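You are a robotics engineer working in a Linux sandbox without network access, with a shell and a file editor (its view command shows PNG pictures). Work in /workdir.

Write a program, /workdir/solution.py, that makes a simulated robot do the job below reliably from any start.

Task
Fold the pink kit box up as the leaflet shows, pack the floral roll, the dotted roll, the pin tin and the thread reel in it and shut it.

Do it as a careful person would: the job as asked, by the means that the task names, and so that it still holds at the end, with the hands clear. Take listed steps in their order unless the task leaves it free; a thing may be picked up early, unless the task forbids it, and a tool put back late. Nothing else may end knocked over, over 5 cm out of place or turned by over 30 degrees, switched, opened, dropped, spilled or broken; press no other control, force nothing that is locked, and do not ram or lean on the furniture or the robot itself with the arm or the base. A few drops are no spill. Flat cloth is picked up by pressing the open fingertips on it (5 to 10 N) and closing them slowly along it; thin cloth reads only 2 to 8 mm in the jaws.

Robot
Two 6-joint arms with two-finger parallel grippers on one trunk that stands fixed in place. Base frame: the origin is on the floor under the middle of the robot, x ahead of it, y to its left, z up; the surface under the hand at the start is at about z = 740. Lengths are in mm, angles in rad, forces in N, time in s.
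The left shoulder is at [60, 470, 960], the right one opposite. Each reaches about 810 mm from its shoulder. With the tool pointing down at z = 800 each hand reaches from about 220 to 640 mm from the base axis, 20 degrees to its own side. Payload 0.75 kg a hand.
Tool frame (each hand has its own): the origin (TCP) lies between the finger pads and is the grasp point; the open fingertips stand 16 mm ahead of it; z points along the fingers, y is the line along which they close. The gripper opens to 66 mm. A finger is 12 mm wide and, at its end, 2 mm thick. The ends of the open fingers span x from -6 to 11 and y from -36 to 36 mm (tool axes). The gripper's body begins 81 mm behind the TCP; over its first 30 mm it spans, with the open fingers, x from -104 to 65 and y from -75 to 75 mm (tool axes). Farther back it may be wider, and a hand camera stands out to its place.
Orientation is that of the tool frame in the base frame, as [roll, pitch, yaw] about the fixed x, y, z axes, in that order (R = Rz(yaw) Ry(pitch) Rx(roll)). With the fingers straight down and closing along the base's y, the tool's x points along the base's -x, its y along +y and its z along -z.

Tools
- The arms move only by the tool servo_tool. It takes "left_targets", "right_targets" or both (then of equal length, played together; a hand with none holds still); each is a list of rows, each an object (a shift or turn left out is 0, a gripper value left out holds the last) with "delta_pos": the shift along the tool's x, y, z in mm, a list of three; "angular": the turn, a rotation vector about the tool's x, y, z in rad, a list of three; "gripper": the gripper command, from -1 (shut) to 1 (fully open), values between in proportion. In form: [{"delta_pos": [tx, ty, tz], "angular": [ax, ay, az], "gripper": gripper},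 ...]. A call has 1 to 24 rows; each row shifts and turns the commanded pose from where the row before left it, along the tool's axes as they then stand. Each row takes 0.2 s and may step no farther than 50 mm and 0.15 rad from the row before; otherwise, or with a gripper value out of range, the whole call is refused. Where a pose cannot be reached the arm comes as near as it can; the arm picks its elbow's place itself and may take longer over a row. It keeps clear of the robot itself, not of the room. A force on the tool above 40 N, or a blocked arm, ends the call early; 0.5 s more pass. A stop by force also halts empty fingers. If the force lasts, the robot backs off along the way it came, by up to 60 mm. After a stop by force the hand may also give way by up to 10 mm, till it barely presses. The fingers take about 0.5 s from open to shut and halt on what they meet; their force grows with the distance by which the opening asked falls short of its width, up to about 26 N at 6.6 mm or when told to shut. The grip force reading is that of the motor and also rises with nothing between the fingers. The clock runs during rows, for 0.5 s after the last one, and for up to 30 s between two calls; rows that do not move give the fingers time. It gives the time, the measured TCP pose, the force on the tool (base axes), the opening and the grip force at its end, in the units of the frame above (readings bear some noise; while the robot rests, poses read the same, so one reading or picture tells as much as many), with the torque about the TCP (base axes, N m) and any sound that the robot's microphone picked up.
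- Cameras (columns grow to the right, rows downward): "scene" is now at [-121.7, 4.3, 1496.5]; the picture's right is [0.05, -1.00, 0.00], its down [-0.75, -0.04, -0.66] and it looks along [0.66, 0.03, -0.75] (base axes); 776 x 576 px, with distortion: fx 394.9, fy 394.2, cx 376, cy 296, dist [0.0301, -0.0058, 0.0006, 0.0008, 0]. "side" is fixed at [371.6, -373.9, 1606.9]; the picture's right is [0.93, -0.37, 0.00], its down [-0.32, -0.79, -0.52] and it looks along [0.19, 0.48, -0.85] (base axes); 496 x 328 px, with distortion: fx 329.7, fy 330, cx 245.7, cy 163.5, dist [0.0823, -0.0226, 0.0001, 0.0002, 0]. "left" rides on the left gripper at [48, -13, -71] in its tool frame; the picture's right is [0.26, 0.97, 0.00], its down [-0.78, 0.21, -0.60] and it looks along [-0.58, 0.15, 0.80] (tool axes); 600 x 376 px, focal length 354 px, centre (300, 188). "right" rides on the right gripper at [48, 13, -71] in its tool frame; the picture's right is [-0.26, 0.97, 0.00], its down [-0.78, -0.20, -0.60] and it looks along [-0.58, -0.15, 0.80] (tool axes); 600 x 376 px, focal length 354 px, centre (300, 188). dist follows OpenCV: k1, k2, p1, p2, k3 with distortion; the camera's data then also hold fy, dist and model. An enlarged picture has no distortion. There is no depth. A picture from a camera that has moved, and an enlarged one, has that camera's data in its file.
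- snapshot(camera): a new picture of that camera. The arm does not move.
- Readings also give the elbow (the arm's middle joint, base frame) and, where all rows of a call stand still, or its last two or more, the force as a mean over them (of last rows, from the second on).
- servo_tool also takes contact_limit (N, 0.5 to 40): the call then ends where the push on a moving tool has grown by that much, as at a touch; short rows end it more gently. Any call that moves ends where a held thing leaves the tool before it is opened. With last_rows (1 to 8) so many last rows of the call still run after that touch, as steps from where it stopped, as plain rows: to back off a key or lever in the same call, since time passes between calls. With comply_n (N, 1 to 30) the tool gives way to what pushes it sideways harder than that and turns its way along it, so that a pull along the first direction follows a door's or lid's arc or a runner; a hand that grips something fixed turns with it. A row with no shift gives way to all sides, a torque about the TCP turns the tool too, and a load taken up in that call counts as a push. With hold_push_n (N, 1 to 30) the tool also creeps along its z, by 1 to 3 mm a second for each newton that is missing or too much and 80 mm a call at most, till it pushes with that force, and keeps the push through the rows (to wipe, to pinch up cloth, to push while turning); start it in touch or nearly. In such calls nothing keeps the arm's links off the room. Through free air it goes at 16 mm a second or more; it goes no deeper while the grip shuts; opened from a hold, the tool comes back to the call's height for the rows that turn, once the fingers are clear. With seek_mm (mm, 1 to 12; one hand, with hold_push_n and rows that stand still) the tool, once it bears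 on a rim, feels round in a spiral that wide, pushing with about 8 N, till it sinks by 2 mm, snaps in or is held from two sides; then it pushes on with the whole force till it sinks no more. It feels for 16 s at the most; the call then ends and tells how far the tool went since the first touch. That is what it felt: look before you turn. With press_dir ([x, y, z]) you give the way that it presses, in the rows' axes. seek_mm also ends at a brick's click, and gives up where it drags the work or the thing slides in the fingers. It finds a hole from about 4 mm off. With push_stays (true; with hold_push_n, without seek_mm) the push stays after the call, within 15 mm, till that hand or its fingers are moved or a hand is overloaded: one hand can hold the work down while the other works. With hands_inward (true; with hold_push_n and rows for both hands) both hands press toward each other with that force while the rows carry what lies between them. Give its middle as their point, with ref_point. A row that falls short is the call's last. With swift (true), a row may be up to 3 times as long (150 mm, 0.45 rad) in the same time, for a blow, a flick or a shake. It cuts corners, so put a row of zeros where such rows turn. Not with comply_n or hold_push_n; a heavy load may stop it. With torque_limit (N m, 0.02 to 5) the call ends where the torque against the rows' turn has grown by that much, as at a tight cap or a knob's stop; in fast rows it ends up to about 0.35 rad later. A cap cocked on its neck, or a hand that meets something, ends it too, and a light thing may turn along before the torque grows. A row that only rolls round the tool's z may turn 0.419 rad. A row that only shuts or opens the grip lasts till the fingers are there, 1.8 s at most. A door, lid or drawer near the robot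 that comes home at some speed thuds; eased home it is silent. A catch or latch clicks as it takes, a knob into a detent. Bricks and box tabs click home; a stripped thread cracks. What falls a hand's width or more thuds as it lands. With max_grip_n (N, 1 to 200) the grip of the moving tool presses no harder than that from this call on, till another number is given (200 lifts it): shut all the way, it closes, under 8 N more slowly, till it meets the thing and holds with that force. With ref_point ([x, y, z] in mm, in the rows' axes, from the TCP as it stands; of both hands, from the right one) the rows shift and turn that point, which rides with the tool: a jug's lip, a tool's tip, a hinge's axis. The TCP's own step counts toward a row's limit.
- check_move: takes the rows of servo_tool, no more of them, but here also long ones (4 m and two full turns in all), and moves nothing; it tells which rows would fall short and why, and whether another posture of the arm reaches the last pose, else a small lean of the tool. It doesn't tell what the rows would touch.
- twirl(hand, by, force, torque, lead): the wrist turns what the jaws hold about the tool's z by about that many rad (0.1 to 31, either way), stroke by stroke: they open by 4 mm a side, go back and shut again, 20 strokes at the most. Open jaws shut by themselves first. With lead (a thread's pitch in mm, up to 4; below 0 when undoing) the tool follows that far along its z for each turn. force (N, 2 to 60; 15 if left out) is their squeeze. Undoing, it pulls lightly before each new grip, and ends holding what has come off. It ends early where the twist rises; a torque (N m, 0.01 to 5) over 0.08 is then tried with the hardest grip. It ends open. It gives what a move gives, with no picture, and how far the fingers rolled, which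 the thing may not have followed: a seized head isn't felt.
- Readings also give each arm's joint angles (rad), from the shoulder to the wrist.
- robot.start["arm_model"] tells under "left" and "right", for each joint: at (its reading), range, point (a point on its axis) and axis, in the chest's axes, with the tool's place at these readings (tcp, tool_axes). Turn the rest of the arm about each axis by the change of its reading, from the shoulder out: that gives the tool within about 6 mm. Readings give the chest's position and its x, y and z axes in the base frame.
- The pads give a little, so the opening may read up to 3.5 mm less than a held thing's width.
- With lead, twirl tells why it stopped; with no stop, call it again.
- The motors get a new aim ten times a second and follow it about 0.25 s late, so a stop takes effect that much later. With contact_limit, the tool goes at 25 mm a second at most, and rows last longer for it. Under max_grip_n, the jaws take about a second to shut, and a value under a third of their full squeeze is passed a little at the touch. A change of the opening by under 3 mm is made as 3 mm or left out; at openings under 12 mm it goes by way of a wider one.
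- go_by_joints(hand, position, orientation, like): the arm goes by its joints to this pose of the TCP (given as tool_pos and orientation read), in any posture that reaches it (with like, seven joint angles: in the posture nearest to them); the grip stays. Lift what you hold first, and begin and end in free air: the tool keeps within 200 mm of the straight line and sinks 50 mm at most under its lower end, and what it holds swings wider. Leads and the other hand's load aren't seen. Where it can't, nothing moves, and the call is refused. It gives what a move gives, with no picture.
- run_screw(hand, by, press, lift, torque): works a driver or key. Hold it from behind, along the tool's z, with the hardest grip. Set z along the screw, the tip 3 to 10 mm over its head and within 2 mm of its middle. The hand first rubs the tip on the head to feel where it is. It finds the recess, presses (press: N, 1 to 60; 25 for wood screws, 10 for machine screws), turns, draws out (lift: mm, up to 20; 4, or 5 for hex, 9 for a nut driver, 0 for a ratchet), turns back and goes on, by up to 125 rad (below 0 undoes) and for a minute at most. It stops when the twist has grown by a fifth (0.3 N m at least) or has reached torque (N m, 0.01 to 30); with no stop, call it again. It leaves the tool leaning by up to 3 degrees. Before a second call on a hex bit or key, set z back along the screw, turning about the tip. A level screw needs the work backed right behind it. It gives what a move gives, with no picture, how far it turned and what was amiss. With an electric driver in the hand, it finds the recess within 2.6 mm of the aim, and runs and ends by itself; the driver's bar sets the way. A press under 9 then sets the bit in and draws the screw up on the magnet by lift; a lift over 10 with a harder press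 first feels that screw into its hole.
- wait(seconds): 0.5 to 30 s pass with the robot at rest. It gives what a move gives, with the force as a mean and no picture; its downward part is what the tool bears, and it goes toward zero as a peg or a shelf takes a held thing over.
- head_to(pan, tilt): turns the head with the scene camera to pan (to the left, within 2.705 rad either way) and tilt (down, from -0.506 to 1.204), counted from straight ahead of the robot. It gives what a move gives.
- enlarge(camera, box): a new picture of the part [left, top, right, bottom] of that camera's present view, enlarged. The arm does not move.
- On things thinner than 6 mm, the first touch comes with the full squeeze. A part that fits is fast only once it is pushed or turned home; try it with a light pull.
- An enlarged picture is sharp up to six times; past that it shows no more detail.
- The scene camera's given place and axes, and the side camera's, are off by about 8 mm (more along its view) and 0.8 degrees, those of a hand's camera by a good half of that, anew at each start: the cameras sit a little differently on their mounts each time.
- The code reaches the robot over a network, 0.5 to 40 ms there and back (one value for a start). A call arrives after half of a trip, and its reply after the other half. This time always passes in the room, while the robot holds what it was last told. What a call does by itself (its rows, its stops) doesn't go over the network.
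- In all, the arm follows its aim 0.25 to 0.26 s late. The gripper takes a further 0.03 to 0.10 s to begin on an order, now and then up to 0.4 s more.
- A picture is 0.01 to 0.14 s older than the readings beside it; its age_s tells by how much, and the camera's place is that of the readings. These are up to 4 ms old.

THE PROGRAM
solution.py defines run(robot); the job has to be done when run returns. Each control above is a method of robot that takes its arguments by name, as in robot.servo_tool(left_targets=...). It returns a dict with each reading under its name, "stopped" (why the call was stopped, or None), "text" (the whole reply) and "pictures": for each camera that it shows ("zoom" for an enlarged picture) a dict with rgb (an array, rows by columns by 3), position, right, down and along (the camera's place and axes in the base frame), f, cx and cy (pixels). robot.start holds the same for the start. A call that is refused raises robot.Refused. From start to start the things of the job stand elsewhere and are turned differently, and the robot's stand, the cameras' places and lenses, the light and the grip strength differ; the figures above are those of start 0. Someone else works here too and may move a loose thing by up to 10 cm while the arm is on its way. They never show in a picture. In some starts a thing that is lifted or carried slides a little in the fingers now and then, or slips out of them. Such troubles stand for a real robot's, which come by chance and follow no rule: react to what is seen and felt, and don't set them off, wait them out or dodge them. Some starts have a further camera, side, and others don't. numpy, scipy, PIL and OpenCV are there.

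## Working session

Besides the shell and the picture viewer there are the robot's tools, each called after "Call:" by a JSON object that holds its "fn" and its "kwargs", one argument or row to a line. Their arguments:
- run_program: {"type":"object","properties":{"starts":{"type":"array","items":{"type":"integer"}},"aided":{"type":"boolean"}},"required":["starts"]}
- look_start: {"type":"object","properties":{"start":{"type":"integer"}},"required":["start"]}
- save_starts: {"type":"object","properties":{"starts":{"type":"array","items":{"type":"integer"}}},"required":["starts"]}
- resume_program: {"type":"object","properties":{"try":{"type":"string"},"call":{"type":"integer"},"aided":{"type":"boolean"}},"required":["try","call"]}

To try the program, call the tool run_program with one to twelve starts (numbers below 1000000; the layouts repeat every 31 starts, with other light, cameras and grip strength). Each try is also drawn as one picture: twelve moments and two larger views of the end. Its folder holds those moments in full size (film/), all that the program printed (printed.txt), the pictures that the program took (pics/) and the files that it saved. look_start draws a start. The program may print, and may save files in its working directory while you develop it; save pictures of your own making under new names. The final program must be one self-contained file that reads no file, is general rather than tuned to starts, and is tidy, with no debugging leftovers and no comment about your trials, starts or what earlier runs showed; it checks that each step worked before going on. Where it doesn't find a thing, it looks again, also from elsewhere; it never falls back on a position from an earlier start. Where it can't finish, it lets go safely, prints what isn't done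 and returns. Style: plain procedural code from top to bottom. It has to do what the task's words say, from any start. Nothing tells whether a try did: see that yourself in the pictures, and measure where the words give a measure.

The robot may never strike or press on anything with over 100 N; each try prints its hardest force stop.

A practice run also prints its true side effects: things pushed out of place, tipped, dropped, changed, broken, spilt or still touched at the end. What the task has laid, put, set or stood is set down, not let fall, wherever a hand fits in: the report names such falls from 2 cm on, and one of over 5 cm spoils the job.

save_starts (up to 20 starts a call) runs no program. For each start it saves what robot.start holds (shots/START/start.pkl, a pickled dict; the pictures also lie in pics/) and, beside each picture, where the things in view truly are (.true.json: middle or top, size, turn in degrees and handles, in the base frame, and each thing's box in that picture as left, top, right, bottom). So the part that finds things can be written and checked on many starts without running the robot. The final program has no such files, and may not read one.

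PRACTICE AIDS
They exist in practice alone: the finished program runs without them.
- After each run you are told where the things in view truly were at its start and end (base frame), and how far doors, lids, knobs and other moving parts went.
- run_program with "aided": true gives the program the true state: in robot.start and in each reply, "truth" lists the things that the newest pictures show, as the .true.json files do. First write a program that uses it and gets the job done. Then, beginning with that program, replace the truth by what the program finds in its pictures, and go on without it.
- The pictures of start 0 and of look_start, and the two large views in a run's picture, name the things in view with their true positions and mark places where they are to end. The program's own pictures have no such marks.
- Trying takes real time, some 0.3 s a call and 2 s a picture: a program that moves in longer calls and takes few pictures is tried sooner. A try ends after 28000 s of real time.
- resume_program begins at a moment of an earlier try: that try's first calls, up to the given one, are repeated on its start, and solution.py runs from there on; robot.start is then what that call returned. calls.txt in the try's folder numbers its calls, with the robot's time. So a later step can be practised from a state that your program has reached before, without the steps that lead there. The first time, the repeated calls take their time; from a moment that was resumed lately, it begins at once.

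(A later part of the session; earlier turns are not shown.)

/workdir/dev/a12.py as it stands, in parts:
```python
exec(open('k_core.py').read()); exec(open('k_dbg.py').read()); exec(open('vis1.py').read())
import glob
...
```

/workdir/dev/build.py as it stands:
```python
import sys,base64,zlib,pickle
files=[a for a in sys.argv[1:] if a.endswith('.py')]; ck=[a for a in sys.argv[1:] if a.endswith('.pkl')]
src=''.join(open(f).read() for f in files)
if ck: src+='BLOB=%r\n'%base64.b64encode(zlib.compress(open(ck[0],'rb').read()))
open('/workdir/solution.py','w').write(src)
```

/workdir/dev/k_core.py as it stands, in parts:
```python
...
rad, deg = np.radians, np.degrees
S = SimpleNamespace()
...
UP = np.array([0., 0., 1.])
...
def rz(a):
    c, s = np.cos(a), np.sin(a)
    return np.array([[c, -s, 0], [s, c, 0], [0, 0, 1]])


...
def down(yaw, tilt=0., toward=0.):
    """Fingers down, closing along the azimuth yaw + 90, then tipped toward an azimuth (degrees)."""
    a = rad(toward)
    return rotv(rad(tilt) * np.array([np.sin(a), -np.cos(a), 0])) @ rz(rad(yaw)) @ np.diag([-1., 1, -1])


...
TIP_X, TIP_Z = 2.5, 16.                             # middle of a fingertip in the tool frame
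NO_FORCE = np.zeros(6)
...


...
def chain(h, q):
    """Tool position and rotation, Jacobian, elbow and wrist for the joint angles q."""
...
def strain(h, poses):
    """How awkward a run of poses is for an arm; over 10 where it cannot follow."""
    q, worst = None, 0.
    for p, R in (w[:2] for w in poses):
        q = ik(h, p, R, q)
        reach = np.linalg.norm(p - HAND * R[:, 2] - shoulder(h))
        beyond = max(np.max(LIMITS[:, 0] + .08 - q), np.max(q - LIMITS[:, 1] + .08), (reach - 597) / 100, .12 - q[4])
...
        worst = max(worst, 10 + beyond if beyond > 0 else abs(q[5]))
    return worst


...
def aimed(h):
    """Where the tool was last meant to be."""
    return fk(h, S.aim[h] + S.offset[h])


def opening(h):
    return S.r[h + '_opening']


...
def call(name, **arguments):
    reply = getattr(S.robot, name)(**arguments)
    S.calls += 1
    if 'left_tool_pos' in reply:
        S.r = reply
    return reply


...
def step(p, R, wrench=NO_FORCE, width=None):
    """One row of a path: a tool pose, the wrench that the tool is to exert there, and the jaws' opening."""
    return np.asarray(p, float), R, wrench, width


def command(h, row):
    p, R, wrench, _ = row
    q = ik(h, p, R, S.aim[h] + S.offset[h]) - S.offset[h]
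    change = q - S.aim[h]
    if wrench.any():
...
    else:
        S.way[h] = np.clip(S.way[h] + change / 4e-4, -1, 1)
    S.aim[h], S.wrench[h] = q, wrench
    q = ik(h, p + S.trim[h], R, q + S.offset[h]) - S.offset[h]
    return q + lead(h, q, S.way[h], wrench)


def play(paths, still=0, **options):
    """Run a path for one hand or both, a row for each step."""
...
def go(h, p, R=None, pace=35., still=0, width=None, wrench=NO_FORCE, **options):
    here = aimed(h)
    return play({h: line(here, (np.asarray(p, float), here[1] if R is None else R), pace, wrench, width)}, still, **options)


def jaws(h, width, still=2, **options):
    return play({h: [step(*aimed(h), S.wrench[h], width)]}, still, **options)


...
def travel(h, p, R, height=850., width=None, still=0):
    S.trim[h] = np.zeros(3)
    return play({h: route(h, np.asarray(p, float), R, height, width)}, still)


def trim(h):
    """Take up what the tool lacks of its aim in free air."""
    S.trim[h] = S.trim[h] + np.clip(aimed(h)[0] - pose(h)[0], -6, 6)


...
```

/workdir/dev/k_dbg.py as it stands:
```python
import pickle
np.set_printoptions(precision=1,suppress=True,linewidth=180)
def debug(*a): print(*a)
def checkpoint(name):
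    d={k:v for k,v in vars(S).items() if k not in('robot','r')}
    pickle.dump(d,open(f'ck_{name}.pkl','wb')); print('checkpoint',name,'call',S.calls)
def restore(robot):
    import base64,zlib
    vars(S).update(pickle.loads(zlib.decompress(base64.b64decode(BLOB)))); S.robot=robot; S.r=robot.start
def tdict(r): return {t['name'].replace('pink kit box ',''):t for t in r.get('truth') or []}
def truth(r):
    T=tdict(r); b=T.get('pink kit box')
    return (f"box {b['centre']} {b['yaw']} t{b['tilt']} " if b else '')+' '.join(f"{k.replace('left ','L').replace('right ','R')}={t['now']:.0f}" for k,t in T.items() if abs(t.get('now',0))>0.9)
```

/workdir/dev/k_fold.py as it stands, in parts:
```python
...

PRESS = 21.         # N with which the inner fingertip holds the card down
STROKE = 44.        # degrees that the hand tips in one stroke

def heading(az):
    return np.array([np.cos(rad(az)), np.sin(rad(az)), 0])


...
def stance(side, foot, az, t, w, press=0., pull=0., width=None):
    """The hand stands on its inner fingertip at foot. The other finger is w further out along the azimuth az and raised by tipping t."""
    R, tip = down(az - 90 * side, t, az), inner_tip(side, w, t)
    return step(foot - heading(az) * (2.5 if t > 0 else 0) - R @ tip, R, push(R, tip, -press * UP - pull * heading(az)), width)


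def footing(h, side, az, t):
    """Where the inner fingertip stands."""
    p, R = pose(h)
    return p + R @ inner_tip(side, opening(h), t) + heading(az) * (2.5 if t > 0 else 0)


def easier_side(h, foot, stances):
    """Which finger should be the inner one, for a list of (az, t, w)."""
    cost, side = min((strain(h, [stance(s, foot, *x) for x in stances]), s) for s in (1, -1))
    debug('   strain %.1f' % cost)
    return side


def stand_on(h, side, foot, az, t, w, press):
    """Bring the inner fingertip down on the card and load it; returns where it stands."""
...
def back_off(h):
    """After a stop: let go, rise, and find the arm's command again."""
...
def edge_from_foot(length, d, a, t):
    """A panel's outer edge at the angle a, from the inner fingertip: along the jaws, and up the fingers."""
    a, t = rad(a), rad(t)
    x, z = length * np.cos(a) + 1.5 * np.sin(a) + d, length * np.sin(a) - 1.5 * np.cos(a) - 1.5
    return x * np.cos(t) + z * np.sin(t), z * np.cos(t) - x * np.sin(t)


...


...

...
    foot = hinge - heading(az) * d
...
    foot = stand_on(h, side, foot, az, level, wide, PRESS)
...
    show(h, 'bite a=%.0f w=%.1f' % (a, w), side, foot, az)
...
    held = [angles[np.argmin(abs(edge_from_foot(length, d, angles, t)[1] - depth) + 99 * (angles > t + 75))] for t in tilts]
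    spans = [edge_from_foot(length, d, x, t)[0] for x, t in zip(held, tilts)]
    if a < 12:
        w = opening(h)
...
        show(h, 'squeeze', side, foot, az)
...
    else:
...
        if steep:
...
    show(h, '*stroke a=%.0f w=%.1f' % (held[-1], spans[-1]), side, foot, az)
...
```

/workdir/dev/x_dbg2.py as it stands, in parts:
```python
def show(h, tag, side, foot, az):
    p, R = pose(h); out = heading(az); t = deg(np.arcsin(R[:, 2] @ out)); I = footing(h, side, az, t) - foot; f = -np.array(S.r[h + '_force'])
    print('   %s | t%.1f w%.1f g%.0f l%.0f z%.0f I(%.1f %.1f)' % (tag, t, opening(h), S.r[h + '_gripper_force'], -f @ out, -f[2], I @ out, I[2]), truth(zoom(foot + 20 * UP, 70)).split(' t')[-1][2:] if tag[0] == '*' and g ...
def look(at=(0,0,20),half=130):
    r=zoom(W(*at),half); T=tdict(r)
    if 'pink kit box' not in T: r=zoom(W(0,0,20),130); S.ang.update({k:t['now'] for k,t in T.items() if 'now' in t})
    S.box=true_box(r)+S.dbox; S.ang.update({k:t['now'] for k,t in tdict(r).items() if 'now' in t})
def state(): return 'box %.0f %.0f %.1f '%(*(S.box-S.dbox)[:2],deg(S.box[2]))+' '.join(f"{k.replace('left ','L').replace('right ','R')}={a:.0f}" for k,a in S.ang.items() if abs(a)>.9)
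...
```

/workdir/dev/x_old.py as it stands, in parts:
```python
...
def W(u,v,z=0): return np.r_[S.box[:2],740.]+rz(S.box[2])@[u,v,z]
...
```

View /workdir/m.png

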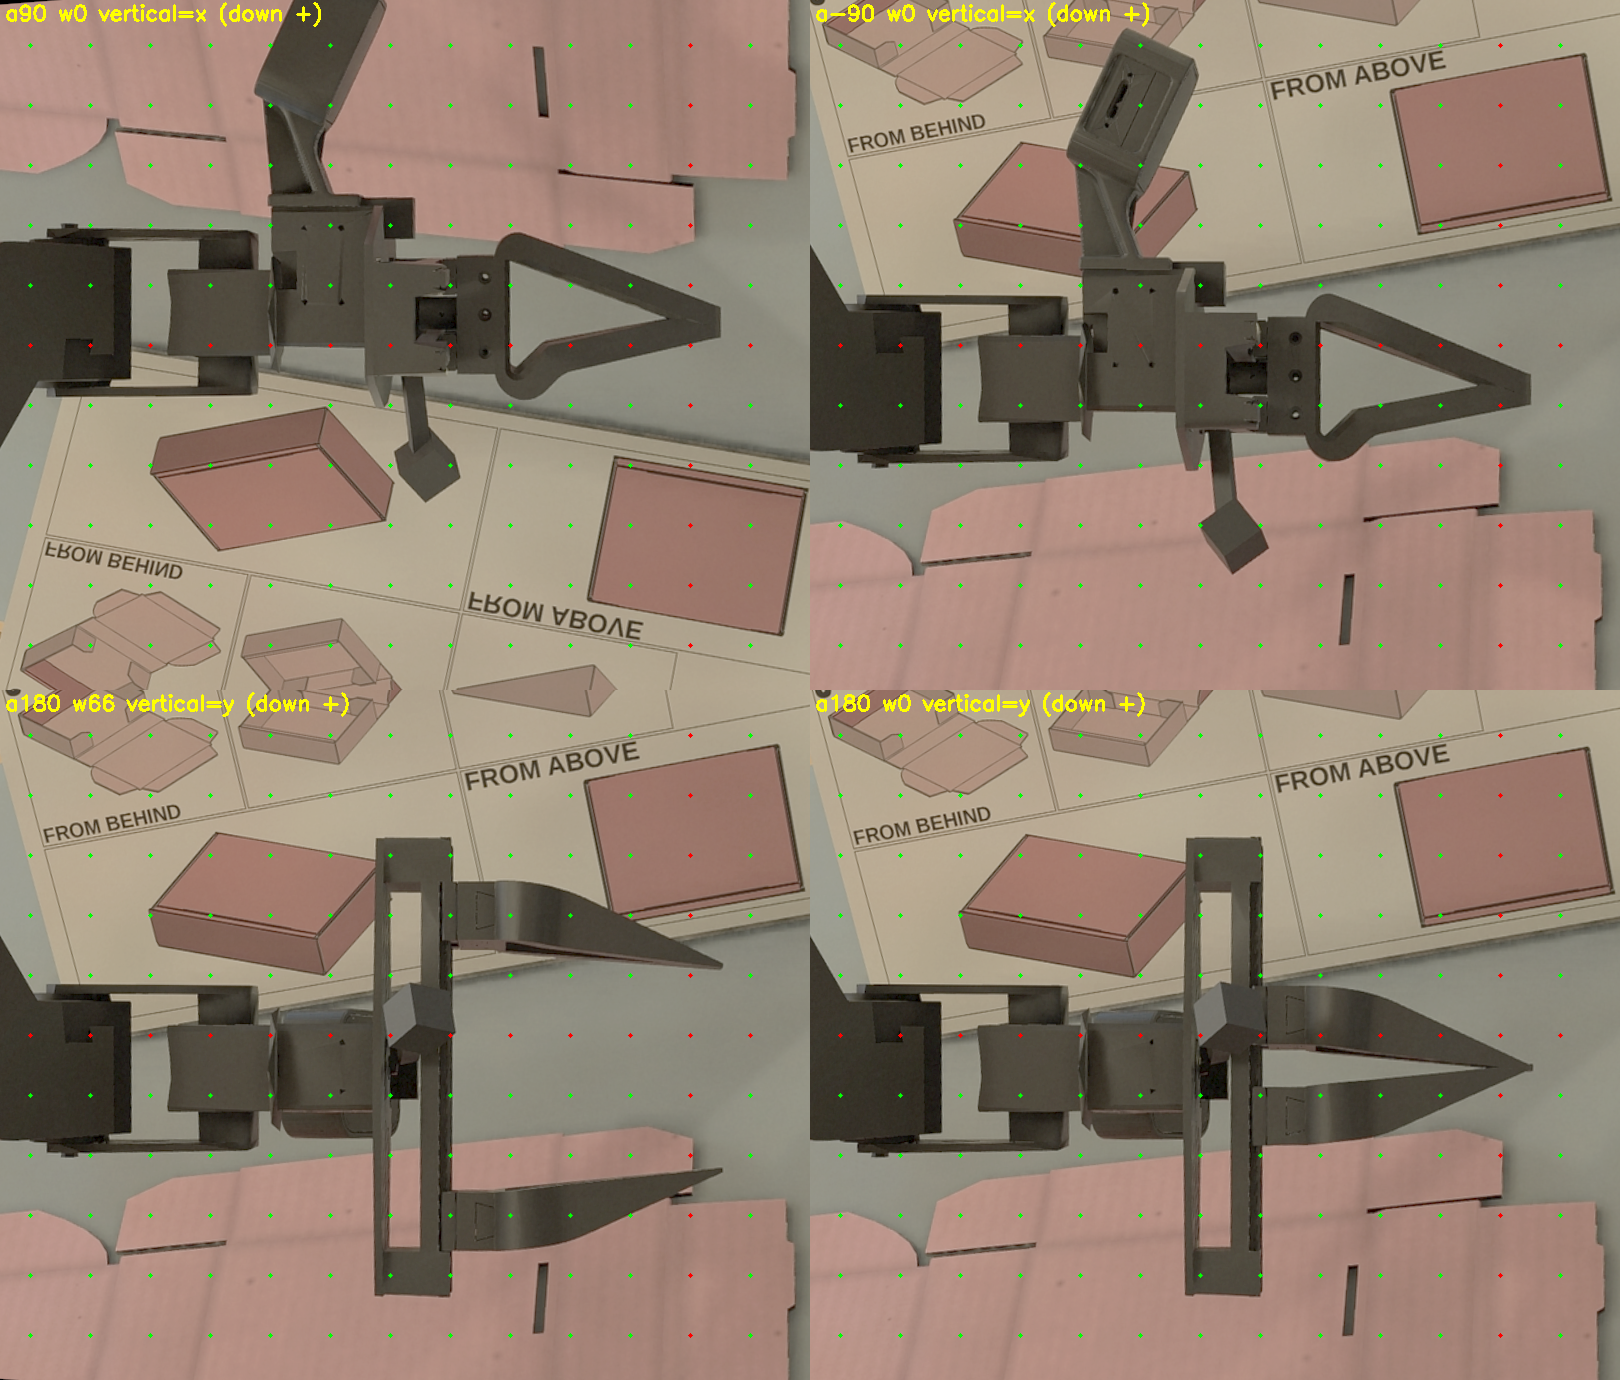

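```bash
cd /workdir/dev
python3 - <<'E'
s=open('k_core.py').read()
s=s.replace("""        S.way[h] = np.clip(np.clip(chain(h, q)[2].T @ wrench / 1000, -1, 1) + change / .002, -1, 1)
""","""        load = np.clip(chain(h, q)[2].T @ wrench / 2000, -1, 1)
        S.way[h] = np.clip(load + change / .002, np.maximum(load, 0) - 1, np.minimum(load, 0) + 1)
""")
s=s.replace("""NO_FORCE = np.zeros(6)
""","""NO_FORCE = np.zeros(6)
HULL = np.array([[15, 76, -74], [-15, 76, -74], [15, -76, -74], [-15, -76, -74], [0, 76, -99], [0, -76, -99], [62, 0, -82],
                 [-105, 21, -115], [-105, -21, -115], [-80, 0, -96], [30, 0, -200], [-30, 0, -200], [0, 30, -200], [0, -30, -200]])
""")
s=s.replace("""        worst = max(worst, 10""","""        hull = p + HULL @ R.T
        beyond = max(beyond, np.max(np.minimum(175 - hull[:, 0], 875 - hull[:, 2])) / 100)
        worst = max(worst, 10""")
open('k_core.py','w').write(s)
s=open('k_fold.py').read()
s=s[:s.index('def ratchet')].replace("STROKE = 28. ","STROKE = 44. ").replace("PRESS = 20.","PRESS = 21.")
s+='''def ramp(a, b, pace):
    return np.linspace(a, b, int(abs(b - a) / pace) + 2)[1:]


def stroke(h, hinge, az, length, a, hold=0):
    """Fold a panel further up from the angle a, with one hand.

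    One fingertip holds the card down inside the crease. The other finger bites on the panel's edge and lifts it as
    the hand tips. A panel that is steep enough is then pushed on by the jaws till it lies against that finger."""
    flat, steep = a < 3, a > 36
    d = min(22, 58.5 - length * np.cos(rad(a)), 14 if a < 20 else 22)
    w = edge_from_foot(length, d, a, -3)[0]
    wide = min(65.5, w + 6)
    level = -deg(np.arcsin((3.3 if a < 6 else 2) / (wide + 2.5)))
    foot = hinge - heading(az) * d
    side = easier_side(h, foot, [(az, t, wide) for t in (0, level, 15, 30, STROKE)])
    foot = stand_on(h, side, foot, az, level, wide, PRESS)
    pull = 5 if a < 12 else 3
    at = lambda t, w, width=None, pull=pull, press=PRESS: stance(side, foot, az, t, w, press, pull, width)
    play({h: [at(level, wide, pull=0), at(level, wide), at(level, w, w - 5)]}, 4, max_grip_n=7)
    show(h, 'bite a=%.0f w=%.1f' % (a, w), side, foot, az)
    d += np.clip(opening(h) - w, -4, 3)
    angles, depth = np.arange(0, 135, .5), edge_from_foot(length, d, a, level)[1]
    tilts = ramp(level + 2, STROKE, 3.5)
    held = [angles[np.argmin(abs(edge_from_foot(length, d, angles, t)[1] - depth) + 99 * (angles > t + 75))] for t in tilts]
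    spans = [edge_from_foot(length, d, x, t)[0] for x, t in zip(held, tilts)]
    if a < 12:
        w = opening(h)
        play({h: [at(level + 1, w), at(level + 2, w, w - 8)]}, 2, max_grip_n=14)
        show(h, 'squeeze', side, foot, az)
        play({h: [at(t, x) for t, x in zip(tilts[:5], spans)]})
        show(h, 'lift', side, foot, az)
        if S.r[h + '_gripper_force'] > 3:
            play({h: [at(t, x, x - 10) for t, x in zip(tilts[5:], spans[5:])]}, 1, max_grip_n=11)
    else:
        path = [at(t, x, max(12, x - 7)) for t, x in zip(tilts, spans)]
        if steep:
            path += [at(STROKE, x, max(12, x - 7)) for x in ramp(spans[-1], edge_from_foot(length, d, STROKE + 84, STROKE)[0], 3)]
        play({h: path}, 1, max_grip_n=10)
    show(h, '*stroke a=%.0f w=%.1f' % (held[-1], spans[-1]), side, foot, az)
    if hold and S.r[h + '_gripper_force'] > 3:
        call('wait', seconds=hold)
    t = deg(np.arcsin(aimed(h)[1][:, 2] @ heading(az)))
    foot = np.r_[footing(h, side, az, t)[:2], foot[2]]
    S.trim[h] = np.zeros(3)
    path = [at(t, x, x, 0) for x in ramp(opening(h), 65.5, 6)] + [at(t, 65.5, None, 0, 8), at(t, 65.5, None, 0, 0)]
    play({h: path + [stance(side, foot + z * UP - heading(az) * x, az, t, 65.5) for x, z in ((0, 4), (4, 10), (10, 25), (14, 45), (14, 65))]})


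'''
open('k_fold.py','w').write(s)
E
cat > k_move.py <<'E'
def carry_box(h, sign, goal):
    """Take a raised side by its faces and slide the box to the goal (x, y, yaw)."""
    a = S.ang['right side' if sign > 0 else 'left side']
    lean = max(0, 84 - a)
    start, n = S.box.copy(), int(max(np.linalg.norm(goal[:2] - S.box[:2]) / 22, abs(goal[2] - S.box[2]) / .075)) + 2
    def grip(box, v, side, r=24, lift=0, width=None):
        az = deg(box[2]) + (0 if sign > 0 else 180)
        tip = np.r_[box[:2], 741.5 + lift + r * np.cos(rad(lean))] + rz(box[2]) @ [sign * (101.5 + r * np.sin(rad(lean))), v, 0]
        R = down(az - 90 * side, -lean, az)
        return step(tip - R @ [TIP_X, 0, TIP_Z], R, width=width)
    boxes = [start + (goal - start) * t for t in np.arange(n + 1) / n]
    cost, v, side = min((strain(h, [grip(b, v, s) for b in boxes]) + abs(v) / 100, v, s) for v in (0, 25, 50, -25, -50) for s in (1, -1))
    debug('carry', cost, v, side)
    travel(h, *grip(start, v, side, 62)[:2], width=40)
    go(h, *grip(start, v, side)[:2], pace=14, still=1)
    trim(h)
    jaws(h, 0, 4, max_grip_n=200)
    debug('  w', opening(h))
    play({h: [grip(b, v, side) for b in boxes]}, 2)
    play({h: [grip(goal, v, side, width=45)] * 3 + [grip(goal, v, side, r) for r in (35, 55, 80)]})


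def grasp_pose(place, yaw, lean, height):
    """The hand across a thing whose long axis has the azimuth yaw; the fingers lean along that axis."""
    R = down(yaw, lean, yaw)
    return np.r_[place[:2], 740 + height] - R @ [TIP_X, 0, TIP_Z], R


def shift(h, place, yaw, to, to_yaw, lean=0, height=11, rise=0):
    p, R = grasp_pose(place, yaw, lean, height)
    travel(h, p - 55 * R[:, 2], R, width=62)
    go(h, p, pace=18, still=1); trim(h)
    jaws(h, 0, 6, max_grip_n=12); w = opening(h)
    p, R = grasp_pose(to, to_yaw, lean, height + rise)
    travel(h, p + 12 * UP, R, height=830, still=1); trim(h)
    go(h, p, pace=5, still=1); debug('shift', w, opening(h))
    jaws(h, w + 9, 3)
    go(h, p + 60 * UP, pace=15)
E
cat >> x_dbg2.py <<'E'
def fold(name,H,n,L,goal,tries=9,h='left'):
    for k in range(tries):
        a=S.ang.get(name,0)
        if a>goal: return
        print(name,'from',a)
        try: stroke(h,W(*H,3),deg(S.box[2]+np.arctan2(n[1],n[0])),L,a,hold=10 if a>36 else 5)
        except Stopped: back_off(h)
        look((H[0]*.6,H[1]*.7,20),140); print('  ->',state())
E
cat > e24.py <<'E'
def run(robot):
    restore(robot); h='left'; S.peek=1; d=S.dbox[:2]
    shift('right',np.array([382,-68])+d,74,np.array([560,-200]),90)
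    shift('right',np.array([299,-107])+d,90,np.array([330,-260]),90,height=15)
    travel('right',[330,-330,900],down(0))
    fold('left side',(-101.5,0),(-1,0),45.7,70)
    carry_box(h,-1,np.array([402,65,0.])); look(); print(state())
    fold('right side',(101.5,50),(1,0),45.7,70)
    travel(h,[330,330,900],down(0)); look(); print(state()); checkpoint('sides')
E
python3 build.py k_core.py k_dbg.py vis1.py x_old.py k_fold.py k_move.py x_dbg2.py e24.py ck23.pkl
```

```text
(no output)
```

Call:
{"fn": "resume_program", "kwargs": {
  "try": "runs/019_start23",
  "call": 39,
  "aided": true
}}

```text
start 23: the program ran to its end; ended at 247 s after 80 calls; force stops 0; side effects: none; picture: runs/032_start23/film.png
truly, at the start (base frame, mm): pink kit box middle [433.0, 218.0, 741.0], turned -5.0 degrees; floral roll middle [382.0, -68.0, 754.0], turned -16.0 degrees; pink kit box inside top [433.0, 220.0, 743.0], turned -5.0 degrees; dotted roll middle [484.0, -190.0, 754.0], turned 75.0 degrees; pin tin middle [279.0, -169.0, 750.0], turned -100.0 degrees; thread reel middle [299.0, -107.0, 757.0], turned 174.0 degrees; pink kit box left front ear middle [301.0, 127.0, 741.0], turned to -0.0 degrees (shut 90.0, open 0.0); pink kit box inner wall middle [421.0, 68.0, 741.0], turned to 0.0 degrees (shut 90.0, open 0.0); pink kit box left side middle [309.0, 228.0, 741.0], turned to 0.0 degrees (shut 90.0, open 0.0); pink kit box wall top middle [423.0, 94.0, 741.0], turned to -0.0 degrees (shut 90.0, open 0.0); pink kit box front wall middle [425.0, 119.0, 741.0], turned to -0.0 degrees (shut 90.0, open 0.0); pink kit box left back ear middle [317.0, 327.0, 741.0], turned to 0.0 degrees (shut 90.0, open 0.0); pink kit box right front ear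 middle [548.0, 107.0, 741.0], turned to -0.0 degrees (shut 90.0, open 0.0); pink kit box back wall middle [440.0, 317.0, 741.0], turned to -0.0 degrees (shut 90.0, open 0.0)
truly, at the end (base frame, mm): pink kit box middle [383.0, 67.0, 742.0], turned 2.0 degrees; floral roll middle [560.0, -202.0, 754.0], turned 0.0 degrees; pink kit box inside top [383.0, 69.0, 743.0], turned 2.0 degrees; dotted roll middle [472.0, -190.0, 754.0], turned 76.0 degrees; pin tin middle [279.0, -169.0, 750.0], turned -100.0 degrees; thread reel middle [326.0, -254.0, 757.0], turned 173.0 degrees; pink kit box lid flap middle [373.0, 350.0, 742.0], turned to 0.0 degrees (shut 90.0, open 0.0); pink kit box lid middle [376.0, 260.0, 742.0], turned to -0.1 degrees (shut 90.0, open 0.0); pink kit box left lid wing middle [262.0, 259.0, 742.0], turned to 0.0 degrees (shut 90.0, open 0.0); pink kit box left back ear middle [274.0, 162.0, 764.0], turned to -0.7 degrees (shut 90.0, open 0.0); pink kit box back wall middle [380.0, 167.0, 742.0], turned to 0.1 degrees (shut 90.0, open 0.0); pink kit box right lid wing middle [490.0, 267.0, 742.0], turned to 0.0 degrees (shut 90.0, open 0.0); pink kit box right back ear middle [484.0, 170.0, 764.0], turned to -0.3 degrees (shut 90.0, open 0.0); pink kit box inner wall middle [388.0, -83.0, 742.0], turned to 0.0 degrees (shut 90.0, open 0.0); pink kit box left side middle [278.0, 64.0, 764.0], turned to 81.0 degrees (shut 90.0, open 0.0); pink kit box wall top middle [388.0, -58.0, 742.0], turned to 0.0 degrees (shut 90.0, open 0.0)
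truly, parts that move: pink kit box left front ear turns from 90 (shut) to 0 (open) degrees: -0 at the start, -5.2 to -0 on the way, -0.7 at the end; pink kit box inner wall turns from 90 (shut) to 0 (open) degrees: 0 at the start, 0 to 0 on the way, 0 at the end; pink kit box left side turns from 90 (shut) to 0 (open) degrees: 0 at the start, 0 to 136.9 on the way, 81 at the end; pink kit box wall top turns from 90 (shut) to 0 (open) degrees: -0 at the start, -0 to -0 on the way, 0 at the end; pink kit box front wall turns from 90 (shut) to 0 (open) degrees: -0 at the start, -0 to 0.1 on the way, 0.1 at the end; pink kit box left back ear turns from 90 (shut) to 0 (open) degrees: 0 at the start, -5.2 to 0 on the way, -0.7 at the end; pink kit box right front ear turns from 90 (shut) to 0 (open) degrees: -0 at the start, -7.1 to -0 on the way, -0.3 at the end; pink kit box back wall turns from 90 (shut) to 0 (open) degrees: -0 at the start, -0 to 0.1 on the way, 0.1 at the end
shift 35.3 35.3
shift 31.0 30.8
left side from 0
   strain 1.2
   bite a=0 w=58.6 | t-2.8 w56.2 g9 l6 z22 I(2.1 -0.4) 
   squeeze | t-1.0 w56.0 g12 l7 z25 I(2.2 -0.4) 
   lift | t16.1 w54.7 g12 l11 z24 I(1.9 -0.7) 
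   *stroke a=56 w=51.5 | t43.8 w50.0 g8 l12 z27 I(1.8 -1.0) Lside=58
  -> box 431 218 -5.2 Lside=31
left side from 30.9
   strain 1.2
   bite a=31 w=58.1 | t-1.7 w55.1 g5 l1 z19 I(1.1 -0.3) 
   *stroke a=96 w=40.3 | t43.2 w33.1 g0 l4 z22 I(1.0 -0.8) Lside=104
  -> box 430 219 -5.4 Lside=52
left side from 51.8
   strain 1.2
   bite a=52 w=49.6 | t-2.1 w45.4 g2 l0 z21 I(1.8 0.1) 
   *stroke a=119 w=25.2 | t43.6 w12.9 g5 l5 z24 I(2.5 -0.4) Lside=137 Lfront ear=-4 Lback ear=-4
  -> box 429 219 -5.6 Lside=81
carry 0.8846193919824576 0 -1
  w 1.9
box 396 66 0.4 Lside=81
right side from -0.0
   strain 10.0
   bite a=-0 w=58.6 | t-2.9 w56.2 g9 l8 z24 I(1.9 0.0) 
   squeeze | t-0.8 w56.0 g12 l14 z24 I(1.7 0.1) 
   lift | t15.9 w54.7 g13 l12 z18 I(-0.1 0.2) 
   *stroke a=56 w=51.5 | t43.4 w47.7 g8 l9 z21 I(1.4 0.2) Rside=55 Lside=81
  -> box 389 65 1.3 Lside=81 Rside=26
right side from 26.3
   strain 0.9
   bite a=26 w=58.2 | t-1.8 w56.8 g9 l-2 z23 I(-0.5 -0.1) 
   *stroke a=90 w=43.7 | t43.2 w37.8 g7 l3 z21 I(-1.1 -0.1) Rside=96 Lside=81
  -> box 387 66 1.4 Lside=81 Rside=54
right side from 54.3
   strain 0.9
   bite a=54 w=48.0 | t-2.3 w43.9 g0 l4 z24 I(1.6 0.4) 
   *stroke a=119 w=25.2 | t43.4 w13.5 g5 l9 z20 I(1.1 0.0) Rside=137 Rback ear=-5 Rfront ear=-5 Lside=81
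  -> box 383 67 1.7 Lside=81 Rside=82
box 383 67 1.6 Lside=81 Rside=82
checkpoint sides call 119
```

```bash
cd /workdir; ls; ls dev
```

```text
dev
geo.py
m.png
pics
rect.py
runs
shots
solution.py
start0
summ.py
005_start18.pkl
005_start49.pkl
a1.py
a10.py
a11.py
a12.py
a2.py
a3.py
a4.py
a5.py
a6.py
a7.py
a8.py
a9.py
build.py
cal.py
ck23.pkl
ck27.pkl
core.py
e1.py
e10.py
e11.py
e12.py
e13.py
e14.py
e15.py
e16.py
e17.py
e18.py
e19.py
e2.py
e20.py
e21.py
e22.py
e23.py
e24.py
e3.py
e4.py
e5.py
e6.py
e7.py
e8.py
e9.py
k_core.py
k_dbg.py
k_fold.py
k_move.py
lib0.py
mont.py
top.py
vis0.py
vis1.py
x_dbg2.py
x_fold.py
x_fold2.py
x_old.py
```

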